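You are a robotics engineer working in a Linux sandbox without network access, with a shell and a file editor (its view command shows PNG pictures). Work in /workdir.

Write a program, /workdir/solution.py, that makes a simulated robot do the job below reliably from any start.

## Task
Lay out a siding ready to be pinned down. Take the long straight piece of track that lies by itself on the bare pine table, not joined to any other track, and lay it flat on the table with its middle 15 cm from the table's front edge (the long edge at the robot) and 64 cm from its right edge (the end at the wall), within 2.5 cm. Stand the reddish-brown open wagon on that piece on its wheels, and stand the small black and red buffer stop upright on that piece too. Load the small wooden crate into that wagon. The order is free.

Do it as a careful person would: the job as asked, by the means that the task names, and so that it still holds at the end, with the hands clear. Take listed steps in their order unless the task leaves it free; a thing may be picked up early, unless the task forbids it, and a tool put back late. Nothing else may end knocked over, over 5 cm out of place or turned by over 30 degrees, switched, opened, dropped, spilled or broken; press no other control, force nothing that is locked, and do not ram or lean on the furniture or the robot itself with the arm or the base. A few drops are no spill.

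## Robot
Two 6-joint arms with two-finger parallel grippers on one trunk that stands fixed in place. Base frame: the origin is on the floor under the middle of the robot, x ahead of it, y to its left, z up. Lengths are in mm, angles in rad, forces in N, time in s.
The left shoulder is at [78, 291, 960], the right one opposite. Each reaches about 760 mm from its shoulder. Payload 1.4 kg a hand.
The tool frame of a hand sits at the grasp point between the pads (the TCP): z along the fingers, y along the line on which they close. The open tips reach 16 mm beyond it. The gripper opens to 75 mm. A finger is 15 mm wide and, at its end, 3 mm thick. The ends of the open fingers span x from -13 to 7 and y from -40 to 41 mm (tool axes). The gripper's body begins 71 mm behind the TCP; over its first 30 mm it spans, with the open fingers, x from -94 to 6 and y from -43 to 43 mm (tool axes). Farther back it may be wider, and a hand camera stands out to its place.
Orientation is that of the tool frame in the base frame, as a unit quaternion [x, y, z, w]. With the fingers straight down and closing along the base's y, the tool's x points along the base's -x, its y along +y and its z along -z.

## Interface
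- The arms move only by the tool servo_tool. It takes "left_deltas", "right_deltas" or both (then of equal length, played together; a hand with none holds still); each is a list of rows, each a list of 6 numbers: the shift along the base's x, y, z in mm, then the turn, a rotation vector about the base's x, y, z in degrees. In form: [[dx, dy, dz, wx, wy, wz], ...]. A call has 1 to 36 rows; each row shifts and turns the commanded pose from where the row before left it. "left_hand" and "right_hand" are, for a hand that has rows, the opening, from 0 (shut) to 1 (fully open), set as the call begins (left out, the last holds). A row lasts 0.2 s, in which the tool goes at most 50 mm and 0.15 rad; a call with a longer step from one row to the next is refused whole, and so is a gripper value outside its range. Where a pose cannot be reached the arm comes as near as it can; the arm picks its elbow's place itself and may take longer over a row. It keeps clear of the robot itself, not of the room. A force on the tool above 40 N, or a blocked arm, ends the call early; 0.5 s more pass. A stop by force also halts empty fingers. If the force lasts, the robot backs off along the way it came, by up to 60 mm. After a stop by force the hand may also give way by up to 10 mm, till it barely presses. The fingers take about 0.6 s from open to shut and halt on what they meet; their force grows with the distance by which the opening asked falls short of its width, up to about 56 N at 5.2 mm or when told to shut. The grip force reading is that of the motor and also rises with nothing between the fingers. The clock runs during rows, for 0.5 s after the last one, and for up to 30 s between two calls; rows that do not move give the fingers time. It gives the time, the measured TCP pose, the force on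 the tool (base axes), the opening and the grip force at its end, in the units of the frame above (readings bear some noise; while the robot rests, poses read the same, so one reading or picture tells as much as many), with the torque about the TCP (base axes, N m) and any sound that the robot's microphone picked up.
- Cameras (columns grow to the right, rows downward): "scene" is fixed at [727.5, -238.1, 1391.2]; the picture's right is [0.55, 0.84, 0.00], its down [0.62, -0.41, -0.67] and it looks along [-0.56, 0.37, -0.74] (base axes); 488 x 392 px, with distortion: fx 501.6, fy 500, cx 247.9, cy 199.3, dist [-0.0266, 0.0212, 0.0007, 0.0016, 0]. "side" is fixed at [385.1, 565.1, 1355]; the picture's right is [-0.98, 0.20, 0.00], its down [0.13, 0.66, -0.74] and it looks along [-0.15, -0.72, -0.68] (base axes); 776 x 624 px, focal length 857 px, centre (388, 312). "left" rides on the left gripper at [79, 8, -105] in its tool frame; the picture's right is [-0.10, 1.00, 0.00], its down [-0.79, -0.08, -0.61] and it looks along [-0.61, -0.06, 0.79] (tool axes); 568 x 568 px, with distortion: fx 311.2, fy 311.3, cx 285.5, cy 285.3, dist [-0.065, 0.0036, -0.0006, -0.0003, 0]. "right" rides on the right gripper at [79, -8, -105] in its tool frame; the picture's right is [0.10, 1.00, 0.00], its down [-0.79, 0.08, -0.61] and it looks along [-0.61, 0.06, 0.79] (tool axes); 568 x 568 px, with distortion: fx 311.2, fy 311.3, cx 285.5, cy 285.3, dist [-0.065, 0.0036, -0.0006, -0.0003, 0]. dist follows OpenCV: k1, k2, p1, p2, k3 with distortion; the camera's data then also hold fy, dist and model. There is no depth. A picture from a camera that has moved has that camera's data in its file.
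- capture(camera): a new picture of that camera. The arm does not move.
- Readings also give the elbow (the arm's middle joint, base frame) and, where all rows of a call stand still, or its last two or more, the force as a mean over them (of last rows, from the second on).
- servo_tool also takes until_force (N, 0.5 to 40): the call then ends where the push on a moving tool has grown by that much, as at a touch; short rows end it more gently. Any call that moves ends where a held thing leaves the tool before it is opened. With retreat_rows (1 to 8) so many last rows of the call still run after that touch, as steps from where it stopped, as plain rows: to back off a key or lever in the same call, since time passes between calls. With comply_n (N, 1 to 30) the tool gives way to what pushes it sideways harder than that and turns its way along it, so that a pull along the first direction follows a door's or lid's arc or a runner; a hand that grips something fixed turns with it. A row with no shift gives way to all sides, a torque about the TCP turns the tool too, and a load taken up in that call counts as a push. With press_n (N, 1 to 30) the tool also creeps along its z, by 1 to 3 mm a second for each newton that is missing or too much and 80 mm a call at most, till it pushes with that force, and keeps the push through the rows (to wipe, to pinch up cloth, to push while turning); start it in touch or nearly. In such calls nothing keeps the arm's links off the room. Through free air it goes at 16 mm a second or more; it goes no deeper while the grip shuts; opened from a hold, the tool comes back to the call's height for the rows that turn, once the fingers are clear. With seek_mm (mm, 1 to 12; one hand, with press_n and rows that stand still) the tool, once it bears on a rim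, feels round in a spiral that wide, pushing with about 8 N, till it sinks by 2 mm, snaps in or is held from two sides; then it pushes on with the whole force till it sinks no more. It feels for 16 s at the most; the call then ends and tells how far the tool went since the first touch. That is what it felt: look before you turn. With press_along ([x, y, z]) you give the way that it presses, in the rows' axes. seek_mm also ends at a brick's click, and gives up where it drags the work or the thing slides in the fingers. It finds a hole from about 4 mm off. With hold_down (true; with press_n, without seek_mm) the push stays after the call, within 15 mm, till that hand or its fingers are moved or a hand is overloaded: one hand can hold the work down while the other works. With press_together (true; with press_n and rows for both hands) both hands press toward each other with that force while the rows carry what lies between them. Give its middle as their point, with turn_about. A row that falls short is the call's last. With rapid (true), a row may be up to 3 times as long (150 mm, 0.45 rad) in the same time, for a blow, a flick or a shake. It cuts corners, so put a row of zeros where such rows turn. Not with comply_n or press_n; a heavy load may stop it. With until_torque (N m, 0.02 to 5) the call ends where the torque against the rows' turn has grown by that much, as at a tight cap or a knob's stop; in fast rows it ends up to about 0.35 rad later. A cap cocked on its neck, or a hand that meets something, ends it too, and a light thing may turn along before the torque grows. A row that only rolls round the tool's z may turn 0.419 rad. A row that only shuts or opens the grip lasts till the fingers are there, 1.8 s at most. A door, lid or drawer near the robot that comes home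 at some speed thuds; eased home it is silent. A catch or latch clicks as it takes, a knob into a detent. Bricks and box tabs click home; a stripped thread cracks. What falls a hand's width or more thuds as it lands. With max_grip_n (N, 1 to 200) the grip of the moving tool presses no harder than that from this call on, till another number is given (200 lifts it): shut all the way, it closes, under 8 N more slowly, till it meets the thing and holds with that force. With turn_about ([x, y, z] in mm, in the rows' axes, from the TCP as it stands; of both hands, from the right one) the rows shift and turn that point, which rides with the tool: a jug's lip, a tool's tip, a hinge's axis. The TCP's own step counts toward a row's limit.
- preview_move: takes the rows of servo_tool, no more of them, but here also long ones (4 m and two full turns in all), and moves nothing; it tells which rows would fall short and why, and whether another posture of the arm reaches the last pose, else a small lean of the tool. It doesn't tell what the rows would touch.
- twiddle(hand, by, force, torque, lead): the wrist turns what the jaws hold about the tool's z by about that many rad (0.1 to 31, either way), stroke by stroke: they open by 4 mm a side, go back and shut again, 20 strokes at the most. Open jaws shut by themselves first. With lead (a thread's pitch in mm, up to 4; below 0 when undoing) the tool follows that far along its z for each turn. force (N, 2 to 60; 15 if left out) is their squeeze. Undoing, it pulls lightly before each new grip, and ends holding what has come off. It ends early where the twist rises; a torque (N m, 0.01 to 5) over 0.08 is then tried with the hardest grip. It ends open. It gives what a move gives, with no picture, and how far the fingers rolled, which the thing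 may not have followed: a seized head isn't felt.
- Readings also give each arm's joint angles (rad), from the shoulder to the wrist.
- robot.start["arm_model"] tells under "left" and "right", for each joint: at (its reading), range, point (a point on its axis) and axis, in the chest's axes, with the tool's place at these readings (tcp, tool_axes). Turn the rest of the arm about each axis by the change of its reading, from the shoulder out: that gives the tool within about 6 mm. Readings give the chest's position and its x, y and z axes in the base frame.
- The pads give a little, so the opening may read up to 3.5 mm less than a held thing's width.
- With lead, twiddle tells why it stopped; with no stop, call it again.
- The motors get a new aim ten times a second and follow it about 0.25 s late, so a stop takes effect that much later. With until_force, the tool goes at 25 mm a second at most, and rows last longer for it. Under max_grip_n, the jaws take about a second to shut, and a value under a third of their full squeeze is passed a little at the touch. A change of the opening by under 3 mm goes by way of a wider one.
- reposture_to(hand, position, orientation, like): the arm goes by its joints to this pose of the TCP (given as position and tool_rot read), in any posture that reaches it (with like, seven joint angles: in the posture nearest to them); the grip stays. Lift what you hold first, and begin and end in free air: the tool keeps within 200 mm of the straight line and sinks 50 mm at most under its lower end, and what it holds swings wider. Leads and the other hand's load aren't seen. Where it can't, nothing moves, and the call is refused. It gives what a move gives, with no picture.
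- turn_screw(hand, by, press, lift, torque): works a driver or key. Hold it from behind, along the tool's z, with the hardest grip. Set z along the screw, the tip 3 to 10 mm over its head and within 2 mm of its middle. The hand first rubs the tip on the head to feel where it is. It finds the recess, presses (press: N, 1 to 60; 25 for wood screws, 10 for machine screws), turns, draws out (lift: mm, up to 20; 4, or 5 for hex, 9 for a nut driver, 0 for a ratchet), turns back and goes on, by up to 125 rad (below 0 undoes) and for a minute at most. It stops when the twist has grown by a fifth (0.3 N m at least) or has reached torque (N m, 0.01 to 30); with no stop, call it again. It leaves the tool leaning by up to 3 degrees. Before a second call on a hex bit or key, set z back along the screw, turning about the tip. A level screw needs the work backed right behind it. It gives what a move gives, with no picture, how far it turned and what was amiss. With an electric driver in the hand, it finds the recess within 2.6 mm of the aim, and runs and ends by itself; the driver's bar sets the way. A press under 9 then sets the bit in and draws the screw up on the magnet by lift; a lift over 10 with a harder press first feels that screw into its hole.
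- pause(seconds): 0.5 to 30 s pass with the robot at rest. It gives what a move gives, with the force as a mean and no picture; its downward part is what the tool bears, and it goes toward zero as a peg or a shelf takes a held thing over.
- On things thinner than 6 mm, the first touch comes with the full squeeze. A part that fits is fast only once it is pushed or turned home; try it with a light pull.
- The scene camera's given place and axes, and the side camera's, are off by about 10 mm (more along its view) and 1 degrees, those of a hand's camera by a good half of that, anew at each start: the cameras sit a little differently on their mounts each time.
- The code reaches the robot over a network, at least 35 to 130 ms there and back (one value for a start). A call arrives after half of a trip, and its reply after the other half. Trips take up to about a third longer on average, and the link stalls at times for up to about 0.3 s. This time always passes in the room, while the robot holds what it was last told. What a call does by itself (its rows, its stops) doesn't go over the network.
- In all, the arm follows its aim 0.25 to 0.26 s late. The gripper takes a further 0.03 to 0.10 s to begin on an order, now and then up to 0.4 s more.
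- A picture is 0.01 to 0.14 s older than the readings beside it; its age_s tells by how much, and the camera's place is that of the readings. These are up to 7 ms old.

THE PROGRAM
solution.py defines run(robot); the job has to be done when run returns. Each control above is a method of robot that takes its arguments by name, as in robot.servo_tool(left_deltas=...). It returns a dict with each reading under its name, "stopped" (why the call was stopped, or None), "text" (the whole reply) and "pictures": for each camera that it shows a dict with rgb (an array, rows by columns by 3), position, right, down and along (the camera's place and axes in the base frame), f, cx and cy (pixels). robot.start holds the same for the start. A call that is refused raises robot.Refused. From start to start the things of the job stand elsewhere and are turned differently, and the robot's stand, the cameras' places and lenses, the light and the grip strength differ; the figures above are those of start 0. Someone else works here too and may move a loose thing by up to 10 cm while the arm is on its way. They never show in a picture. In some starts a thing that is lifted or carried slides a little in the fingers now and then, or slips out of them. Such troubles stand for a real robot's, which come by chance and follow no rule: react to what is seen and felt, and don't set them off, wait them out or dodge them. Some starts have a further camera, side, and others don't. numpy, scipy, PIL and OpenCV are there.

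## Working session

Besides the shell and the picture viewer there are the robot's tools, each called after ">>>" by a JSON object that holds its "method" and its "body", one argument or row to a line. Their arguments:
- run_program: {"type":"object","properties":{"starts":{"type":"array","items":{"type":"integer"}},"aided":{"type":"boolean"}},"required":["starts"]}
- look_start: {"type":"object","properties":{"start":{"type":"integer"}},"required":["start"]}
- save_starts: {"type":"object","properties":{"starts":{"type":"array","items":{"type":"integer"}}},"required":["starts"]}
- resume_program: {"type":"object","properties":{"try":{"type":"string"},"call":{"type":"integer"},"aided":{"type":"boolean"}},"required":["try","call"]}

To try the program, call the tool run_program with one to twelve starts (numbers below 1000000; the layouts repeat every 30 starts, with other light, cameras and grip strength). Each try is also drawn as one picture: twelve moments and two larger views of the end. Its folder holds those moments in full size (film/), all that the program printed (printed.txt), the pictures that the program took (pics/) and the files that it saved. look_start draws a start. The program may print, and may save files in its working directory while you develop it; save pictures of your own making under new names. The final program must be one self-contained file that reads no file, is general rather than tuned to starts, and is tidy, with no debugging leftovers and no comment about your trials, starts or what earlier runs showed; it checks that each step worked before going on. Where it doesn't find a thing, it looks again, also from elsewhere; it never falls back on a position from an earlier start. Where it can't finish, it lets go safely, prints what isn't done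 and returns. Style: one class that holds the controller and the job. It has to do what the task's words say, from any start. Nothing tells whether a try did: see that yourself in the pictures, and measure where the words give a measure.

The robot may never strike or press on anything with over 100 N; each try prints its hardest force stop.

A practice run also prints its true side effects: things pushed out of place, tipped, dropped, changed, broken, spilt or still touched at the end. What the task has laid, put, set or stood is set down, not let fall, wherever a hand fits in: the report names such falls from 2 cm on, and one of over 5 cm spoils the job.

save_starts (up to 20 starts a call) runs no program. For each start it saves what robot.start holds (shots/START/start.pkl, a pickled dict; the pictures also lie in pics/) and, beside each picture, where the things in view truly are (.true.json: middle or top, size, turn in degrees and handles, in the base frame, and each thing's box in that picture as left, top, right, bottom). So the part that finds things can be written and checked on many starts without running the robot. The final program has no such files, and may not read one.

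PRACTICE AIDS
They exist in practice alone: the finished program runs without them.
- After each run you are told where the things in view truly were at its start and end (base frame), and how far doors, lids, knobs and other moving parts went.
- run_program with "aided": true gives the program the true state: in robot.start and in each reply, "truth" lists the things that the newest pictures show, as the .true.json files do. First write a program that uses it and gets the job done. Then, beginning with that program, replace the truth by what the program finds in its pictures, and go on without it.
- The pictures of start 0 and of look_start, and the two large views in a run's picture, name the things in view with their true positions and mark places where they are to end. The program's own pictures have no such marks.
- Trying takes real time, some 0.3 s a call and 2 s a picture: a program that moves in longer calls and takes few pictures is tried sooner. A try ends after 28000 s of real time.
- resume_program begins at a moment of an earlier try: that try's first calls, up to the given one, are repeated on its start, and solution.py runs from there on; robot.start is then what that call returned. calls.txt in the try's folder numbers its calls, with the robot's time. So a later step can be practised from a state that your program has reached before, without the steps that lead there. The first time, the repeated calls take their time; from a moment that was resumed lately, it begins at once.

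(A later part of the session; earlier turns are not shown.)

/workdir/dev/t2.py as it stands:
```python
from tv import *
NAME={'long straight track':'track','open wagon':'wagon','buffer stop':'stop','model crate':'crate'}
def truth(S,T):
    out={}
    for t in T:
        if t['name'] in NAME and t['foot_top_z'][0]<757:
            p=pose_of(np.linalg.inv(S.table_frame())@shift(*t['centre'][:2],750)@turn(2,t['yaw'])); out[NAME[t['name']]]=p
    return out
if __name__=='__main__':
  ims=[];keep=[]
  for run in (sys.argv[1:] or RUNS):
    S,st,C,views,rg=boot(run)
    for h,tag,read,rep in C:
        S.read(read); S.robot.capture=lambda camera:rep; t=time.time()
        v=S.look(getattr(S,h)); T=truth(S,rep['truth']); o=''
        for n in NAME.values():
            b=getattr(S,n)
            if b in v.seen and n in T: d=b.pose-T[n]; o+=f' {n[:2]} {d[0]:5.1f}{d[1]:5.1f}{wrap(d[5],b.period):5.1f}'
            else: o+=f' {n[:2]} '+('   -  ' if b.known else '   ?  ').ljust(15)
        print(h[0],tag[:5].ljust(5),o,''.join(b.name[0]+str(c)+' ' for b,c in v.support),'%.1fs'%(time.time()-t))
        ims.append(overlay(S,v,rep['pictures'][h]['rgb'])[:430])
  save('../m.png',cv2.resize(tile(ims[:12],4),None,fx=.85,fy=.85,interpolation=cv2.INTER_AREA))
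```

```bash
cd /workdir; sed -n 760,1200p dev/sol.py
```

```text
            self.table[:] = max(self.front_edge_in(view) for view in first)[1:]
        views = []
        for rise in (0, -35, 15):
            for arm, x, y, heading, lean in ((self.left, 110, 130, 0, 5), (self.left, 240, 80, 10, 12),
                                             (self.right, 520, 30, 20, 16), (self.right, 290, 70, 50, 14)):
                self.travel(arm, hand_frame(x, y, 160 + rise, heading + rise / 3, lean))
                views.append(self.take(arm))
            for arm in self.arms:
                arm.offset[:] = 0
                self.calibrate(arm, [view for view in views if view.arm is arm])
            if self.chart(views):
                self.goal = np.array([self.right_edge.pose[0] - GOAL_FROM_RIGHT, GOAL_FROM_FRONT])
                return
        raise Trouble("the edges of the table were not found")

    def look_over(self, wanted):
        """Look from above, from one place after another, till all the wanted things were seen."""
        wanted, points = list(wanted), [(-130, 0, 5), (40, 0, 8), (-270, 0, 0), (90, 70, 5), (-90, 70, 0),
                                        (170, 0, 20), (0, -40, 5), (-200, 40, 0)]
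        for x, heading, lean in points:
            hand = hand_frame(self.goal[0] + x, 130, 160, heading, lean)
            costs = [inverse(arm, (self.table_frame() @ hand)[None], arm.home)[1][0] + 2 * arm.parked
                     for arm in self.arms]
            if min(costs) < 9:
                arm = self.arms[int(np.argmin(costs))]
                self.travel(arm, hand)
                view = self.look(arm)
                wanted = [thing for thing in wanted if thing not in view.seen]
            if not wanted:
                return
        raise Trouble("not seen anywhere: " + ", ".join(thing.name for thing in wanted))

    # ------------------------------------------------------------ moving

    def servo(self, arm, rows, **options):
        for first in range(0, len(rows), 36):
            reply = self.robot.servo_tool(**{arm.name + "_deltas": rows[first:first + 36].tolist()}, **options)
            self.read(reply)
            if arm.load and arm.gap < arm.load.grips[0][3] - 6:
                self.let_go(arm).known = False
                raise Trouble("the load has slipped out of the fingers")
            if reply["stopped"]:
                arm.side[:] = 0
                raise Trouble(f"the {arm.name} arm was stopped: {reply['stopped']}")

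    def open_to(self, arm, gap, **options):
        self.servo(arm, np.zeros((2, 6)), **{arm.name + "_hand": float(min(gap / FULL_GAP, 1))}, **options)

    def route(self, arm, joints, goal, pace):
        """Joint readings, a row's time apart, that lead the hand straight to a goal."""
        start, wanted = forward(arm, joints)[0], self.as_read(arm, goal)
        far = np.linalg.norm(difference(wanted, start)[3:]) > 30
        truly = inverse(arm, self.table_frame() @ goal[None], joints * [1, 1, 1, 1, 1, not far], 30)[0]
        end = inverse(arm, displaced(forward(arm, truly)[0], -arm.offset - arm.slack), truly, 10)[0][0]
        reached = forward(arm, end)[0][:3, 3]
        if np.linalg.norm(reached - wanted[:3, 3]) > 15:
            raise Trouble(f"a place is out of the {arm.name} arm's reach")
        way = reached - start[:3, 3]
        count = int(np.ceil(max(np.linalg.norm(way) / pace, np.abs(end - joints).max() / 4, 1)))
        share = np.linspace(0, 1, count + 1)[1:, None]
        share -= 0.1 * np.sin(2 * np.pi * share)
        between = joints + share * (end - joints)
        hands = forward(arm, between)[0]
        hands[:, :3, 3] = start[:3, 3] + share * way
        return inverse(arm, hands, between, 6)[0]

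    def move(self, arm, *goals, pace=28.0):
        """Go through hand frames in straight lines, leading each joint by its friction."""
        path = [arm.joints]
        for goal in goals:
            path.extend(self.route(arm, path[-1], goal, pace))
        commands = [arm.joints + arm.side * JOINT_PLAY]
        for before, after in zip(path, path[1:]):
            arm.side = np.clip(arm.side + (after - before) / 0.08, -1, 1)
            commands.append(after + arm.side * JOINT_PLAY)
        tools = forward(arm, np.array(commands))[0] @ np.linalg.inv(HAND_IN_TOOL)
        rows = []
        for row in difference(tools[1:], tools[:-1]):
            parts = 1 + int(max(np.linalg.norm(row[:3]) / 49, np.linalg.norm(row[3:]) / 8.4))
            rows += [row / parts] * parts
        self.servo(arm, np.array(rows + [np.zeros(6)]))
        if np.linalg.norm((self.hand(arm) - goals[-1])[:3, 3]) > 35:
            raise Trouble(f"the {arm.name} arm did not get where it was sent")

    def miss(self, arm, goal):
        """By how many mm the hand misses a goal, a degree counting as much as 0.7 mm."""
        error = difference(goal, self.hand(arm))
        return np.linalg.norm(error * [1, 1, 0.5, 0.7, 0.4, 0.7])

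    def settle(self, arm, goal, tolerance, pace=8.0):
        for _ in range(4):
            self.move(arm, goal, pace=pace)
            if self.miss(arm, goal) < tolerance:
                break

    def raised(self, arm, height):
        """The hand as it is, but at least that high."""
        hand = self.hand(arm)
        return shift(z=max(0, height - hand[2, 3])) @ hand

    def park(self, arm):
        if not arm.parked:
            rest = np.linalg.inv(self.table_frame()) @ hand_frame(*PARKING[arm.name])
            self.move(arm, self.raised(arm, HOVER + 20), rest)
            arm.parked = True

    def travel(self, arm, goal):
        """Take an empty hand to a place above the things, with the other arm out of the way."""
        self.park(self.right if arm is self.left else self.left)
        arm.parked = False
        if np.linalg.norm((goal - self.hand(arm))[:2, 3]) > 100:
            self.move(arm, self.raised(arm, HOVER + 10), shift(z=25 * (goal[2, 3] < 100)) @ goal, goal)
        else:
            self.move(arm, self.raised(arm, HOVER), goal)

    # ------------------------------------------------------------ planning

    def effort(self, arm, hands, rise=45.0):
        """How awkward it is for an arm to reach these frames and to rise from them; inf if it can't."""
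        cost, joints = 0, arm.home * [1, 1, 1, 1, 1, 0]
        high = shift(z=rise) @ hands
        for goals, rounds in ((self.table_frame() @ hands, 22), (self.table_frame() @ high, 6),
                              (self.as_read(arm, high), 6), (self.as_read(arm, hands), 6)):
            joints, miss = inverse(arm, goals, joints, rounds)
            spare = np.minimum(joints - arm.limits[:, 0], arm.limits[:, 1] - joints).min(1)
            awkward = ramp(joints[:, 2], 55, LEAST_ELBOW) ** 2 * 2 + ramp(spare, 18, 0) ** 2 * 4
            cost = np.maximum(cost, np.where((miss < 0.5) & (spare > 0), awkward, np.inf))
        return cost

    def room(self, points, *ignored):
        """For each set of points, how near it comes to the board or to a thing that isn't ignored."""
        board = Record(name="board", size=(600, 300, BOARD_HEIGHT),
                       pose=np.r_[self.board.pose[:2] + [-600, 300], 0, 0, 0, 0])
        others = [thing for thing in self.things if thing.known and not thing.held and thing not in ignored]
        return np.min([distance(points, other, True) for other in others + [board]], axis=(0, -1))

    def opening(self, hands, thing, over_track):
        """For each hand the best gap to open to around a thing, and the cost of the tightness."""
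        ignored = [thing, self.track] if over_track else [thing]
        margins = np.array([10, 7, 5, 3.5, 2.5])
        gaps = thing.grips[0][3] + 2 * margins
        play = np.array([np.minimum(margin, self.room(carry(hands, finger_points(gap)), *ignored) + 1)
                         for margin, gap in zip(margins, gaps)])
        best = play.max(0)
        return gaps[play.argmax(0)], np.where(best < 2, np.inf, 12 * ramp(best, 7, 2) ** 2)

    def plan(self, thing, places):
        """The easiest arm, hold and place to move a thing by, or None."""
        if not places:
            return None
        targets = np.array([self.target(place) for place in places])
        bearer = places[0].on
        free = self.room(carry(targets, footprint(thing)), thing, bearer, bearer and self.track)
        place_cost = [place.cost for place in places] + np.where(free < 5, np.inf, 6 * ramp(free, 30, 5) ** 2)
        best = None
        for arm in self.arms:
            if thing.held:
                holds, gaps = np.linalg.inv(frame(thing.pose))[None], [FULL_GAP]
                hold_cost = np.array([0 if arm.load is thing else np.inf])
            else:
                options = [(hand_frame(x, 0, z + 6 * abs(np.sin(np.radians(lean))), heading, lean),
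                            cost + abs(lean) / (3 if thing is self.track else 8))
                           for x, z, heading, _, cost in thing.grips for lean in (0, 8, 16, 24, 32, 39, -10)]
                holds = np.array([hold for hold, _ in options])
                picks = frame(thing.pose) @ holds
                gaps, tight = self.opening(picks, thing, thing.pose[2] > 1)
                detour = np.abs(difference(picks, self.hand(arm))[:, 5]) / 90
                hold_cost = [cost for _, cost in options] + tight + self.effort(arm, picks)
                hold_cost += 1.5 if arm.parked else np.minimum(detour, 1.5)
            pairs = [(i, j) for i in np.argsort(hold_cost)[:14] for j in np.argsort(place_cost)[:90]
                     if np.isfinite(hold_cost[i] + place_cost[j])]
            if not pairs:
                continue
            i, j = np.array(pairs).T
            drops = targets[j] @ holds[i]
            cost = hold_cost[i] + place_cost[j] + self.effort(arm, drops)
            cost += self.opening(drops, thing, bearer is not None)[1]
            k = cost.argmin()
            if np.isfinite(cost[k]) and (best is None or cost[k] < best.cost):
                best = Record(cost=cost[k], arm=arm, hold=holds[i[k]], gap=gaps[i[k]], place=places[j[k]])
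        return best

    @staticmethod
    def target(place):
        return frame(place.pose) if place.on is None else frame(place.on.pose) @ frame(place.pose)

    def places_for(self, thing):
        """Where a thing is to end: poses on what bears it, each with a cost."""
        def place(on, x, y, z, yaw, cost):
            return Record(on=on, pose=np.array([x, y, z, 0, 0, yaw], float), cost=cost)

        if thing is self.track:
            return [place(None, *self.goal, 0, yaw, 0) for yaw in (0, 180)]
        if thing is self.crate:
            return [place(self.wagon, 0, 0, BED_HEIGHT, yaw, 0) for yaw in range(0, 360, 90)]
        if thing is self.stop:
            return [place(self.track, x, 0, RAIL_HEIGHT, yaw, (140 - abs(x)) / 25 + 3 * ((x > 0) == (yaw > 0)))
                    for x in (-140, -115, -90, -60, 60, 90, 115, 140) for yaw in (0, 180)]
        xs = np.arange(-75, 76, 25)
        loading = np.array([frame(self.track.pose) @ hand_frame(x, 0, 30, heading)
                            for heading in (90, -90) for x in xs])
        later = np.min([self.effort(arm, loading).reshape(2, -1) for arm in self.arms], axis=(0, 1))
        return [place(self.track, x, 0, RAIL_HEIGHT, yaw, abs(x) / 60 + min(cost, 6))
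                for x, cost in zip(xs, later) for yaw in (0, 180)]

    def from_path(self, points):
        """How far each set of points is from the ground that the track has yet to cross."""
        start = self.track.pose * ON_TABLE
        way = np.r_[self.goal - start[:2], 0, 0, 0, wrap(-start[5], 180)] * (not self.track_laid())
        steps = [Record(name="track", size=(*self.track.size[:2], 100), pose=start + share * way)
                 for share in np.linspace(0, 1, 9)]
        return np.min([distance(points, step) for step in steps], axis=(0, -1))

    def places_aside(self, thing):
        """Places on the bare table where a thing can wait, clear of the track's way."""
        rows = (50, 85, (GOAL_FROM_FRONT + 15 + self.board.pose[1]) / 2)
        poses = np.array([[x, y, 0, 0, 0, yaw] for x in self.goal[0] + np.arange(-270, 121, 30)
                          for y in rows for yaw in range(0, 360, 45)])
        clear = self.from_path(carry(np.array([frame(pose) for pose in poses]), footprint(thing)))
        now = self.where(thing)
        return [Record(on=None, pose=pose, cost=np.linalg.norm(pose[:2] - now[:2]) / 70 + ramp(gap, 30, 14) * 3
                       + 4 * (pose[5] % min(thing.period, 180) != 0) + abs(wrap(pose[5] - now[5])) / 180)
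                for pose, gap in zip(poses, clear) if gap > 14]

    def where(self, thing):
        """The pose of a thing on the table, also while it is held."""
        holder = [arm for arm in self.arms if arm.load is thing]
        return pose_of(self.hand(holder[0]) @ frame(thing.pose)) if holder else thing.pose

    def choose(self, thing, aside):
        """A plan to the thing's own place, or else, or if so told, to one where it can wait."""
        bearer = {self.wagon: self.track, self.stop: self.track, self.crate: self.wagon}.get(thing)
        plan = None
        if not aside and (bearer is None or bearer.known):
            plan = self.plan(thing, self.places_for(thing))
        if plan is None and thing is not self.track:
            plan = self.plan(thing, self.places_aside(thing))
        return plan

    # ------------------------------------------------------------ picking and placing

    def approach(self, thing, aside):
        """Bring an open hand over a thing and plan anew by what it sees there, till the plan stands."""
        for attempt in range(5):
            plan = self.choose(thing, aside)
            if plan is None:
                raise Trouble(f"there is no way to take the {thing.name}")
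            hover = frame(thing.pose) @ plan.hold
            hover[2, 3] = HOVER
            if attempt and self.miss(plan.arm, hover) < 20:
                return plan
            self.travel(plan.arm, hover)
            if thing not in self.look(plan.arm).seen:
                thing.known = False
                raise Trouble(f"the {thing.name} is not where it was")
        raise Trouble(f"the hand does not come to rest over the {thing.name}")

    def grasp(self, thing, plan):
        arm = plan.arm
        self.open_to(arm, plan.gap)
        above = thing.size[2] + 7 - plan.hold[2, 3]
        for height, tolerance in ((above, 2.0), (3 * (thing is self.track), 2.0)):
            for _ in range(4):
                goal = shift(z=height) @ frame(thing.pose) @ plan.hold
                self.settle(arm, goal, 1.2)
                seen = thing in self.look(arm).seen
                miss = self.miss(arm, shift(z=height) @ frame(thing.pose) @ plan.hold)
                if miss > 20 or not seen:
                    raise Trouble(f"the {thing.name} has moved")
                if miss < tolerance:
                    break
        if thing is self.track:
            self.move(arm, shift(z=-3) @ frame(thing.pose) @ plan.hold, pace=3)
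        inside = pose_of(np.linalg.inv(self.hand(arm)) @ frame(thing.pose))
        self.open_to(arm, 0, max_grip_n=thing.force)
        self.servo(arm, np.zeros((2, 6)))
        if abs(arm.gap - thing.grips[0][3] + 1) > 3.5:
            self.open_to(arm, max(plan.gap, arm.gap + 6))
            raise Trouble(f"the fingers did not close on the {thing.name}")
        inside[[1, 3, 5]] = 0, 0, 90 * np.round(inside[5] / 90)
        thing.pose[:], thing.grasped = inside, inside
        thing.held, thing.placed, arm.load = True, False, thing

    def let_go(self, arm):
        thing = arm.load
        thing.pose[:] = self.where(thing) * [1, 1, 1, 0, 0, 1]
        thing.held, arm.load = False, None
        return thing

    def holding_at(self, arm, target, height):
        """The hand frame that holds the load that high over a target."""
        return shift(z=height) @ target @ np.linalg.inv(frame(arm.load.pose))

    def bring(self, arm, target):
        """Carry the load over a target, as low as what lies on the way allows."""
        thing = arm.load
        points = np.r_[carry(frame(thing.pose), footprint(thing)), finger_points(arm.gap)]
        now = frame(self.where(thing) * ON_TABLE)
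        for height in (18, 30, 42, 48):
            start, end = self.holding_at(arm, now, height), self.holding_at(arm, target, height - target[2, 3])
            readings = forward(arm, self.route(arm, self.route(arm, arm.joints, start, 100)[-1], end, 8))[0]
            hands = np.linalg.inv(self.table_frame()) @ displaced(readings, arm.offset + arm.slack)
            if height > target[2, 3] + 10 and self.room(carry(hands, points)).min() > 8.5:
                break
        self.settle(arm, start, 3)
        self.look(arm)
        self.move(arm, self.holding_at(arm, target, height - target[2, 3]), pace=16)
        self.look(arm)

    def set_down(self, arm, place, aside):
        thing = arm.load
        for _ in range(4):
            target = self.target(place)
            self.bring(arm, target)
            bearer_there = place.on is None or place.on.known
            free = self.room(carry(self.target(place), footprint(thing)), place.on)
            if bearer_there and free > 3 and np.abs(self.target(place) - target)[:2, 3].max() < 15:
                break
            plan = self.choose(thing, aside)
            if plan is None:
                raise Trouble(f"the place for the {thing.name} is no longer free")
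            place = plan.place
        fine = place.on is not None and thing is not self.stop
        rim = self.wagon.size[2] - BED_HEIGHT if place.on is self.wagon else 0
        for height in (rim + 6, 3) if fine else (6,):
            for _ in range(5):
                self.settle(arm, self.holding_at(arm, self.target(place), height), 0.7 if fine else 1.5, 5)
                self.look(arm)
                if self.miss(arm, self.holding_at(arm, self.target(place), height)) < (1.2 if fine else 3):
                    break
        self.move(arm, self.holding_at(arm, self.target(place), -2.5), pace=2.5)
        self.release(arm, place.on)
        thing.pose[2] = self.target(place)[2, 3]

    def release(self, arm, bearer=None):
        gap = self.opening(self.hand(arm)[None], arm.load, bearer is not None)[0][0]
        self.let_go(arm)
        self.open_to(arm, gap)
        self.move(arm, self.raised(arm, HOVER + 5), pace=8)

    def transfer(self, thing, aside=False):
        """Move a thing to its place or aside, and see how it stands there."""
        plan = self.approach(thing, aside)
        self.grasp(thing, plan)
        self.set_down(plan.arm, plan.place, aside)
        self.open_to(plan.arm, FULL_GAP)
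        if thing not in self.look(plan.arm).seen:
            thing.known = False
        thing.placed = thing.known and self.stands(thing, strict=True)

    def recover(self):
        """After trouble: set down what is held, and take the open hands up."""
        for arm in self.arms:
            try:
                if arm.load:
                    under = self.where(arm.load) * ON_TABLE
                    self.move(arm, self.holding_at(arm, frame(under), -2), pace=4)
            except (Trouble, self.robot.Refused) as trouble:
                print(trouble)
            try:
                if arm.load:
                    self.release(arm)
                if not arm.parked:
                    self.move(arm, self.raised(arm, HOVER + 5), pace=10)
                    self.open_to(arm, FULL_GAP)
            except (Trouble, self.robot.Refused) as trouble:
                print(trouble)

    # ------------------------------------------------------------ the job

    def stands(self, thing, strict=False):
        """Whether a thing is where the job wants it. Strict is for a look from close by."""
        if thing is self.track:
            return (np.linalg.norm(thing.pose[:2] - self.goal) < (9 if strict else 18)
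                    and abs(wrap(thing.pose[5], 180)) < 8)
        x, y, z, _, _, yaw = relative(thing, self.wagon if thing is self.crate else self.track)
        if thing is self.crate:
            return abs(x) < 26 and abs(y) < 7 and z > BED_HEIGHT - 8
        if thing is self.stop:
            return abs(x) < 155 and abs(y) < (4 if strict else 6)
        return abs(x) < 135 and abs(y) + 19 * abs(np.sin(np.radians(yaw))) < (2 if strict else 4.5)

    def track_laid(self):
        return self.track.placed and self.stands(self.track)

    def undone(self):
        return [thing for thing in self.things if not (thing.known and thing.placed and self.stands(thing))]

    def in_the_way(self):
        return [thing for thing in self.things[1:] if not self.loaded(thing, thing.pose)
                and self.from_path(carry(frame(thing.pose), footprint(thing))) < 10]

    def step(self):
        """Do the next move of the job. Tells whether the job is seen to be done."""
        missing = [thing for thing in self.things if not thing.known]
        if missing:
            self.look_over(missing)
        if not self.undone() or (not self.track_laid() and not self.in_the_way()):
            self.look_over(self.things)
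        if not self.undone():
            return True
        thing = self.undone()[0]
        movable = self.in_the_way() if thing is self.track else []
        if not movable and self.choose(thing, False) is None:
            movable = [other for other in self.things[1:] if other is not thing and not other.placed]
            movable = sorted(movable, key=lambda other: distance(other.pose[None, :3], thing)[0])[:1]
        if movable:
            plans = [self.choose(other, True) for other in movable]
            self.transfer(movable[int(np.argmin([plan.cost if plan else np.inf for plan in plans]))], True)
        else:
            self.transfer(thing)
        return False

    def run(self):
        done, troubles = False, 0
        for _ in range(24):
            try:
                if self.goal is None:
                    self.survey()
                done = self.step()
            except (Trouble, self.robot.Refused) as trouble:
                print(trouble)
                troubles += 1
                self.recover()
            if done or troubles > 10:
                break
        for arm in self.arms:
            try:
                self.park(arm)
            except (Trouble, self.robot.Refused) as trouble:
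                print(trouble)
        if done:
            print("The siding is laid out.")
        else:
            print("Not done:", ", ".join(f"the {thing.name} is not in its place" for thing in self.undone())
                  or "the last check")


def run(robot):
    Siding(robot).run()
```

```bash
cd /workdir; cat dev/dbg.py dev/mk.sh dev/t10.py dev/t8.py dev/ed.py
```

```text
# ================= debugging wrapper =================
import pickle, time, traceback
_NAME={'long straight track':'track','open wagon':'wagon','buffer stop':'stop','model crate':'crate'}
def _overlay(S,view,rgb):
    im=rgb.copy(); im[view.hidden>0]=im[view.hidden>0]//8*7
    S.aim_view(view)
    def seg(T,a,b,col):
        P=carry(T,a+np.linspace(0,1,60)[:,None]*(b-a)); P=P[P[:,2]>25]
        if len(P)>1: cv2.polylines(im,[np.int32(np.clip(project(view,P),-2e3,2e3)*16)],False,col,1,cv2.LINE_AA,4)
    for body in S.marks+list(S.things):
        if not body.known: continue
        T=S.to_camera(view,body); col=(0,255,255) if body in S.marks else (0,255,0) if body in view.seen else (255,0,255) if body.held else (255,255,255)
        for a,b,k in body.lines: seg(T,a,b,col)
        if body is not S.track:
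            for c,k in body.parts:
                if carry(T,c)[:,2].min()>10:
                    for i,j in outline(view,T,c): seg(T,c[i],c[j],col)
    return im
class _Rec:
    def __init__(s,r): s.r=r; s.start=r.start; s.Refused=r.Refused; s.calls=[]; s.truth={}; s.clock=0; s.note(r.start)
    def note(s,rep):
        s.clock=rep.get('clock',s.clock) or s.clock; s.fresh={}
        for t in rep.get('truth') or []:
            if t['name'] in _NAME and not (t['name'][0]=='l' and t['centre'][1]>330): s.truth[_NAME[t['name']]]=s.fresh[_NAME[t['name']]]=t
    def __getattr__(s,n):
        def f(**kw):
            rep=getattr(s.r,n)(**kw); s.note(rep); s.last=rep
            for p in (rep.get('pictures') or {}).values(): s.rgb=p['rgb']
            s.calls.append((n,kw,{'notes':[l for l in rep.get('text','').split('\n') if not l.startswith(('left_','right_','chest','clock','truth')) and 'joints allow' not in l]}|{k:({c:{a:b for a,b in p.items() if a!='rgb'} for c,p in v.items()} if k=='pictures' and v else v) for k,v in rep.items() if k!='text'}))
            return rep
        return f
class _Dbg(Siding):
    L=[]
    def say(s,*a): s.L.append('%3d %5.0fs '%(len(s.robot.calls),s.robot.clock)+' '.join(map(str,a)))
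    def f(s,a): return ' '.join('%.1f'%x for x in a)
    def take(s,arm,picture=None):
        v=super().take(arm,picture); v.rgb=picture['rgb'] if picture else s.robot.rgb; v.no=len(s.robot.calls); return v
    def dump(s,v): cv2.imwrite('ov_%03d.jpg'%v.no,_overlay(s,v,v.rgb)[...,::-1])
    def chart(s,views):
        r=super().chart(views)
        for v in views: s.dump(v)
        s.say('chart',r,'table',s.f(s.table),'seam/board/end/right',s.f([s.seam.pose[1],s.board.pose[1],s.board.pose[0],s.right_edge.pose[0]]),[t.name[:2] for t in s.things if t.known],'off',s.f(s.left.offset),'|',s.f(s.right.offset)); return r
    def look(s,arm):
        v=super().look(arm); s.dump(v); h=s.hand(arm); o=''
        for t in v.seen: o+=' %s(%s)'%(t.name[:2],s.f(t.pose[[0,1,5]]))
        if arm.load: o+=' HELD(%s)'%s.f(arm.load.pose-arm.load.grasped)+' at(%s)'%s.f(s.where(arm.load))
        s.say('  look',arm.name[0],'tip',s.f(h[:3,3]),o,''.join(b.name[0]+str(c) for b,c in v.support),'T',s.tr(arm.load.name if arm.load else None)); return v
    def tr(s,only=None):
        T=s.robot.truth; o=''
        if 'track' not in T: return ''
        k=T['track']; F=np.linalg.inv(shift(*k['centre'][:2],750)@turn(2,wrap(k['yaw']+45,180)-45))
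        for n,t in s.robot.fresh.items():
            if only and (n[:2]==only[:2] or n=='stop' and only[0]=='b'):
                c=carry(F,np.array([t['centre']]))[0]; o+='%s rel %s yaw %.0f tilt %s'%(n,s.f(c),wrap(t['yaw']-k['yaw'],180),t['tilt'])
        return o
    def settle(s,arm,goal,tolerance,pace=8.0):
        n=len(s.robot.calls); super().settle(arm,goal,tolerance,pace); s.say('    settle x%d'%(len(s.robot.calls)-n),s.f(difference(goal,s.hand(arm))))
    def grasp(s,thing,plan):
        p=pose_of(plan.hold); s.say('grasp',thing.name,plan.arm.name,'cost %.1f'%plan.cost,'hold',s.f(p),'gap',plan.gap,'to',plan.place.on and plan.place.on.name,s.f(plan.place.pose))
        super().grasp(thing,plan); s.say('  held gap',plan.arm.gap,s.f(thing.pose))
    def release(s,arm,bearer=None):
        s.say('  release at',s.f(s.where(arm.load)),'F',s.robot.last.get(arm.name+'_wrist_force')); super().release(arm,bearer)
    def transfer(s,thing,aside=False):
        s.say('TRANSFER',thing.name,'aside' if aside else '')
        try: super().transfer(thing,aside)
        except Trouble as e: s.say('TROUBLE',e); raise
        s.say('DONE',thing.name,'placed',thing.placed,'rel',s.f(relative(thing,s.track)),'goal',s.f(s.goal),'T',s.tr(thing.name))
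    def look_over(s,w): s.say('look_over',[t.name for t in w]); super().look_over(w)
def run(robot):
    R=_Rec(robot); S=_Dbg(R); t=time.process_time()
    try: S.run()
    except Exception: print(traceback.format_exc()[-900:])
    finally:
        open('log.txt','w').write('\n'.join(S.L)+'\n'); pickle.dump((robot.start,R.calls),open('calls.pkl','wb'))
        print('calls',len(R.calls),'pics',sum(c[0]=='capture' for c in R.calls),'clock',R.clock,'cpu %.0f'%(time.process_time()-t))
#!/bin/sh
cd /workdir/dev
if [ "$1" = clean ]; then cp sol.py ../solution.py; else cat sol.py dbg.py > ../solution.py; fi
python3 -m py_compile ../solution.py
# offline chart test on recorded surveys
from t8 import *
from t2 import truth
def chart(run,sel,dump=None):
    st,V=views_of(run); S=Siding(Record(start=st)); S.table[:]=-45,150; views=[];rg=[]
    for no,cam,read,p,_ in V[sel]:
        S.read(read); p=rgb(p); views.append(S.take(getattr(S,cam),p)); rg.append(p['rgb'])
    for a in S.arms: S.calibrate(a,[v for v in views if v.arm is a])
    t=time.process_time(); ok=S.chart(views)
    tr=[t for t in st['truth'] if t['name'][:4]=='long' and t['centre'][2]<755][0]['centre']
    print(run[4:],ok,'tab %.1f %.0f'%(S.table[0]+45,S.table[1]-((tr[0]+tr[1])*.7071-70)),'seam %.1f board %.1f'%(S.seam.pose[1],S.board.pose[1]),'end %.0f'%(S.right_edge.pose[0]-S.board.pose[0]),'TRACK err %.1f %.1f'%(S.right_edge.pose[0]-S.track.pose[0]-670,S.track.pose[1]-70),''.join(t.name[0] for t in S.things if t.known),S.left.offset,S.right.offset,'%.0fs'%(time.process_time()-t))
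    if dump: save('/workdir/m.png',tile([cv2.resize(overlay(S,v,r),(470,470)) for v,r in zip(views,rg)],4))
if __name__=='__main__':
    if len(sys.argv)>2: chart(sys.argv[1],slice(int(sys.argv[2]),int(sys.argv[2])+4),1)
    else:
        for run in sorted(glob.glob('/workdir/runs/%s_*'%sys.argv[1])):
            for sel in (slice(0,4),slice(4,8)): chart(run.split('/')[-1],sel)
# per-view true pose vs reading, with the true table
from tv import *
import glob
def views_of(run):
    st,calls=pickle.load(open(f'/workdir/runs/{run}/calls.pkl','rb'))
    fs=[f for f in sorted(glob.glob(f'/workdir/runs/{run}/pics/*.png')) if '/000_' not in f]
    last=st;k=0;out=[]
    for i,(n,kw,rep) in enumerate(calls):
        if n=='capture':
            p=dict(rep['pictures'][kw['camera']]); p['file']=fs[k]; k+=1; out.append((i+1,kw['camera'],last,p,rep.get('truth')))
        else: last=rep
    return st,out
def rgb(p): p=dict(p); p['rgb']=cv2.imread(p['file'])[...,::-1].copy(); return p
def true_table(S,st):
    tr=[t for t in st['truth'] if t['name'][:4]=='long' and t['centre'][2]<755][0]['centre']
    S.table[:]=-45,(tr[0]+tr[1])*.70711-70; gx=(tr[0]-tr[1])*.70711+30
    for m in S.marks: m.known=True
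    S.seam.pose[1]=164; S.board.pose[:3]=S.board_end.pose[:3]=gx+156,273,10; S.right_edge.pose[0]=gx+640
    S.track.pose[:2]=gx-30,70; S.track.known=True
if __name__=='__main__':
  ims=[]
  for run,nos in (('006_start0',(3,5,8,27,29,37,39)),('009_start0',(5,8,10,18,20,28,30))):
    st,V=views_of(run); S=Siding(Record(start=st)); true_table(S,st)
    for a in S.arms: S.calibrate(a,[S.take(a,st['pictures'][a.name])])
    for no,cam,read,p,_ in V:
        if no not in nos: continue
        S.read(read); arm=getattr(S,cam); p=rgb(p); v=S.take(arm,p); best=None
        for d4 in (0,4,8,12,16,20):
            v.slack[:]=0,0,0,d4,0,0
            sup=S.fit([(v,S.marks+[S.track])],[(v.slack,v.slack.copy(),np.full(6,3.))],(40,15,6,3))
            n=sum(c for _,c in sup)
            if best is None or n>best[0]: best=n,v.slack.copy()
        v.slack[:]=best[1]; ims.append(cv2.resize(overlay(S,v,p['rgb']),(380,380)))
        print(run[:3],no,cam,'q',v.joints,'dq',best[1],best[0],'cart',difference(forward(arm,v.joints+v.slack)[0],forward(arm,v.joints)[0]),'M',read[cam+'_moment'])
  save('/workdir/m.png',tile(ims,5))
def sub(*pairs, f='/workdir/dev/sol.py'):
    s=open(f).read()
    for a,b in zip(pairs[::2],pairs[1::2]):
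        assert s.count(a)==1,(s.count(a),a)
        s=s.replace(a,b)
    open(f,'w').write(s)
```

```bash
cd /workdir; dev/mk.sh; cd dev; timeout 550 python3 t6.py 2>&1 | tail -35
```

```text
0 wa>:l c1 l0 g20 | cr>:l c4 l16 g20 | tr:l c3 l0 g20 | wa:l c0 l0 g20 | bu:l c4 l24 g20 | cr:l c2 l8 g20 5s
1 bu>:l c1 l0 g20 | wa>:l c6 l32 g20 | tr:r c4 l0 g20 | wa:l c5 l24 g20 | bu:l c0 l0 g20 | cr:r c6 l32 g20 3s
2 cr>:r c6 l32 g20 | tr:r c3 l0 g20 | wa:r c9 l39 g20 | bu:l c3 l0 g20 | cr:l c4 l24 g20 1s
3 wa>:l c2 l8 g20 | bu>:l c2 l0 g20 | cr>:r c5 l24 g20 | tr:r c0 l0 g20 | wa:l c3 l8 g20 | bu:l c1 l0 g20 | cr:r c4 l24 g20 5s
4 cr>:l c1 l0 g20 | bu>:l c2 l0 g14 | wa>:l c2 l0 g20 | tr:r c2 l0 g20 | wa:l c2 l0 g20 | bu:r c2 l0 g20 | cr:l c2 l0 g20 7s
5 wa>:l c2 l0 g20 | cr>:l c5 l24 g20 | tr:r c2 l0 g20 | wa:l c2 l0 g20 | bu:l c0 l0 g20 | cr:l c4 l24 g20 4s
6 wa>:l c1 l0 g20 | bu>:l c2 l0 g20 | cr>:l c2 l0 g20 | tr:l c1 l0 g20 | wa:l c1 l0 g20 | bu:l c3 l24 g20 | cr:l c1 l0 g20 7s
7 bu>:l c1 l0 g20 | wa>:l c5 l32 g20 | cr>:r c6 l16 g20 | tr:r c0 l0 g20 | wa:l c5 l24 g20 | bu:l c3 l0 g20 | cr:l c1 l0 g20 6s
8 bu>:l c2 l0 g20 | cr>:l c5 l16 g20 | wa>:r c9 l16 g20 | tr:r c0 l0 g20 | wa:r c2 l0 g20 | bu:l c4 l0 g20 | cr:l c1 l0 g20 6s
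9 wa>:l c5 l24 g20 | tr:r c2 l0 g20 | wa:l c4 l8 g20 | bu:l c1 l0 g20 | cr:l c5 l32 g20 2s
10 bu>:l c2 l0 g20 | wa>:l c3 l8 g20 | tr:r c2 l0 g20 | wa:l c3 l8 g20 | bu:l c0 l0 g20 | cr:r c4 l16 g20 3s
11 wa>:l c2 l0 g20 | cr>:l c5 l16 g20 | tr:r c2 l0 g20 | wa:l c2 l0 g20 | bu:l c3 l0 g20 | cr:l c3 l16 g20 4s
12 bu>:l c2 l0 g20 | wa>:l c5 l16 g20 | tr:l c1 l0 g20 | wa:l c1 l0 g20 | bu:l c1 l0 g20 | cr:l c2 l16 g20 4s
13 bu>:l c2 l0 g20 | wa>:l c3 l0 g20 | tr:r c2 l0 g20 | wa:l c2 l0 g20 | bu:l c0 l0 g20 | cr:l c3 l16 g20 5s
14 wa>:l c3 l8 g20 | tr:r c2 l0 g20 | wa:l c2 l0 g20 | bu:l c1 l0 g20 | cr:l c2 l0 g20 2s
15 wa>:l c2 l0 g20 | tr:r c2 l0 g20 | wa:l c3 l0 g20 | bu:r c4 l24 g20 | cr:r c6 l32 g20 2s
16 wa>:l c3 l8 g20 | tr:r c2 l0 g20 | wa:l c2 l0 g20 | bu:l c3 l0 g20 | cr:r c6 l32 g20 2s
17 wa>:l c2 l0 g20 | bu>:l c2 l0 g20 | tr:r c2 l0 g20 | wa:l c2 l0 g20 | bu:l c1 l0 g20 | cr:l c4 l24 g20 4s
18 bu>:l c1 l0 g20 | wa>:l c2 l8 g20 | cr>:l c5 l24 g20 | tr:r c2 l0 g20 | wa:l c3 l8 g20 | bu:r c2 l0 g20 | cr:r c3 l24 g20 7s
19 wa>:l c2 l0 g20 | tr:r c2 l0 g20 | wa:l c3 l0 g20 | bu:r c4 l16 g20 | cr:r c4 l24 g20 2s
20 wa>:l c2 l0 g20 | cr>:l c4 l24 g20 | tr:r c2 l0 g20 | wa:l c2 l0 g20 | bu:l c1 l0 g20 | cr:l c3 l16 g20 4s
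21 wa>:l c1 l0 g20 | tr:r c3 l0 g20 | wa:l c2 l0 g20 | bu:l c0 l0 g20 | cr:r c7 l39 g20 2s
22 wa>:l c1 l0 g20 | bu>:l c3 l0 g20 | tr:l c0 l0 g20 | wa:l c0 l0 g20 | bu:l c0 l0 g20 | cr:l c2 l16 g20 3s
23 wa>:l c1 l0 g20 | cr>:r c6 l24 g20 | tr:r c0 l0 g20 | wa:l c3 l0 g20 | bu:l c9 l32 g10 | cr:r c5 l24 g20 3s
24 bu>:l c1 l0 g20 | cr>:l c3 l0 g20 | wa>:r c8 l0 g20 | tr:r c1 l0 g20 | wa:r c2 l0 g20 | bu:l c4 l0 g20 | cr:l c2 l0 g20 6s
25 cr>:l c2 l0 g20 | wa>:l c5 l24 g20 | tr:r c2 l0 g20 | wa:l c4 l16 g20 | bu:l c1 l0 g20 | cr:l c1 l0 g20 5s
26 cr>:l c2 l0 g20 | wa>:l c5 l24 g20 | tr:r c8 l0 g20 | wa:l c8 l24 g20 | bu:r c5 l8 g10 | cr:l c2 l0 g20 5s
27 wa>:l c1 l0 g20 | bu>:l c2 l0 g20 | cr>:l c4 l16 g20 | tr:l c0 l0 g20 | wa:l c0 l0 g20 | bu:l c0 l0 g20 | cr:l c2 l16 g20 8s
28 wa>:l c2 l0 g20 | cr>:l c3 l16 g20 | tr:r c2 l0 g20 | wa:l c3 l0 g20 | bu:l c7 l32 g20 | cr:l c3 l16 g20 5s
29 wa>:l c2 l0 g20 | cr>:l c4 l16 g20 | tr:r c3 l0 g20 | wa:l c2 l0 g20 | bu:l c1 l0 g20 | cr:l c3 l16 g20 4s
```

>>> {"method": "run_program", "body": {
  "starts": [3],
  "aided": true
}}

```text
start 3: the program ran to its end; ended at 974 s after 531 calls; force stops 0; side effects: wagon tipped; picture: runs/011_start3/film.png
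truly, at the start (base frame, mm): long straight track middle [375.0, -78.0, 752.0], turned -45.0 degrees; open wagon middle [432.0, -5.0, 766.0], turned -31.0 degrees; buffer stop middle [331.0, 45.0, 759.0], turned 108.0 degrees; model crate middle [532.0, -74.0, 758.0], turned -135.0 degrees; brown wagon bed top [432.0, -5.0, 767.0], turned -31.0 degrees; curved track middle [486.0, 235.0, 762.0], turned -22.0 degrees; long straight track middle [221.0, 433.0, 762.0], turned -45.0 degrees
truly, at the end (base frame, mm): long straight track middle [434.0, -58.0, 752.0], turned -38.0 degrees; open wagon middle [403.0, 11.0, 767.0], turned -46.0 degrees; buffer stop middle [322.0, 29.0, 762.0], turned 142.0 degrees; model crate middle [424.0, 25.0, 759.0], turned -139.0 degrees; brown wagon bed top [404.0, 12.0, 767.0], turned -46.0 degrees; long straight track middle [221.0, 433.0, 762.0], turned -45.0 degrees; model locomotive middle [146.0, 507.0, 791.0], turned -45.0 degrees; thin-nosed pliers middle [273.0, 623.0, 765.0], turned 17.0 degrees; pliers handle middle [272.0, 641.0, 765.0], turned to 11.0 degrees (shut 11.0, open 0.0); curved track middle [22.0, 701.0, 762.0], turned -67.0 degrees; curved track middle [486.0, 235.0, 762.0], turned -22.0 degrees; pin packet middle [490.0, 687.0, 765.0]
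truly, parts that move: pliers handle turns from 11 (shut) to 0 (open) degrees: 11 at the start, 11 to 11 on the way, 11 at the end; speed knob turns from 0 (shut) to 270 (open) degrees: 0 at the start, 0 to 0 on the way, 0 at the end; direction switch turns from -22 (shut) to 22 (open) degrees: -22 at the start, -22 to -22 on the way, -22 at the end; front wheels turns from 0 (shut) to 360 (open) degrees: -2.2 at the start, -7.9 to 12.7 on the way, -6.5 at the end; rear wheels turns from 0 (shut) to 360 (open) degrees: -5.5 at the start, -73.6 to -5.5 on the way, -73 at the end
not seen anywhere: wagon
not seen anywhere: wagon
not seen anywhere: wagon
not seen anywhere: wagon
not seen anywhere: wagon
not seen anywhere: wagon
not seen anywhere: wagon
not seen anywhere: wagon
not seen anywhere: wagon
not seen anywhere: wagon
not seen anywhere: wagon
Not done: the track is not in its place, the wagon is not in its place, the crate is not in its place
calls 531 pics 172 clock 974.3 cpu 92
```

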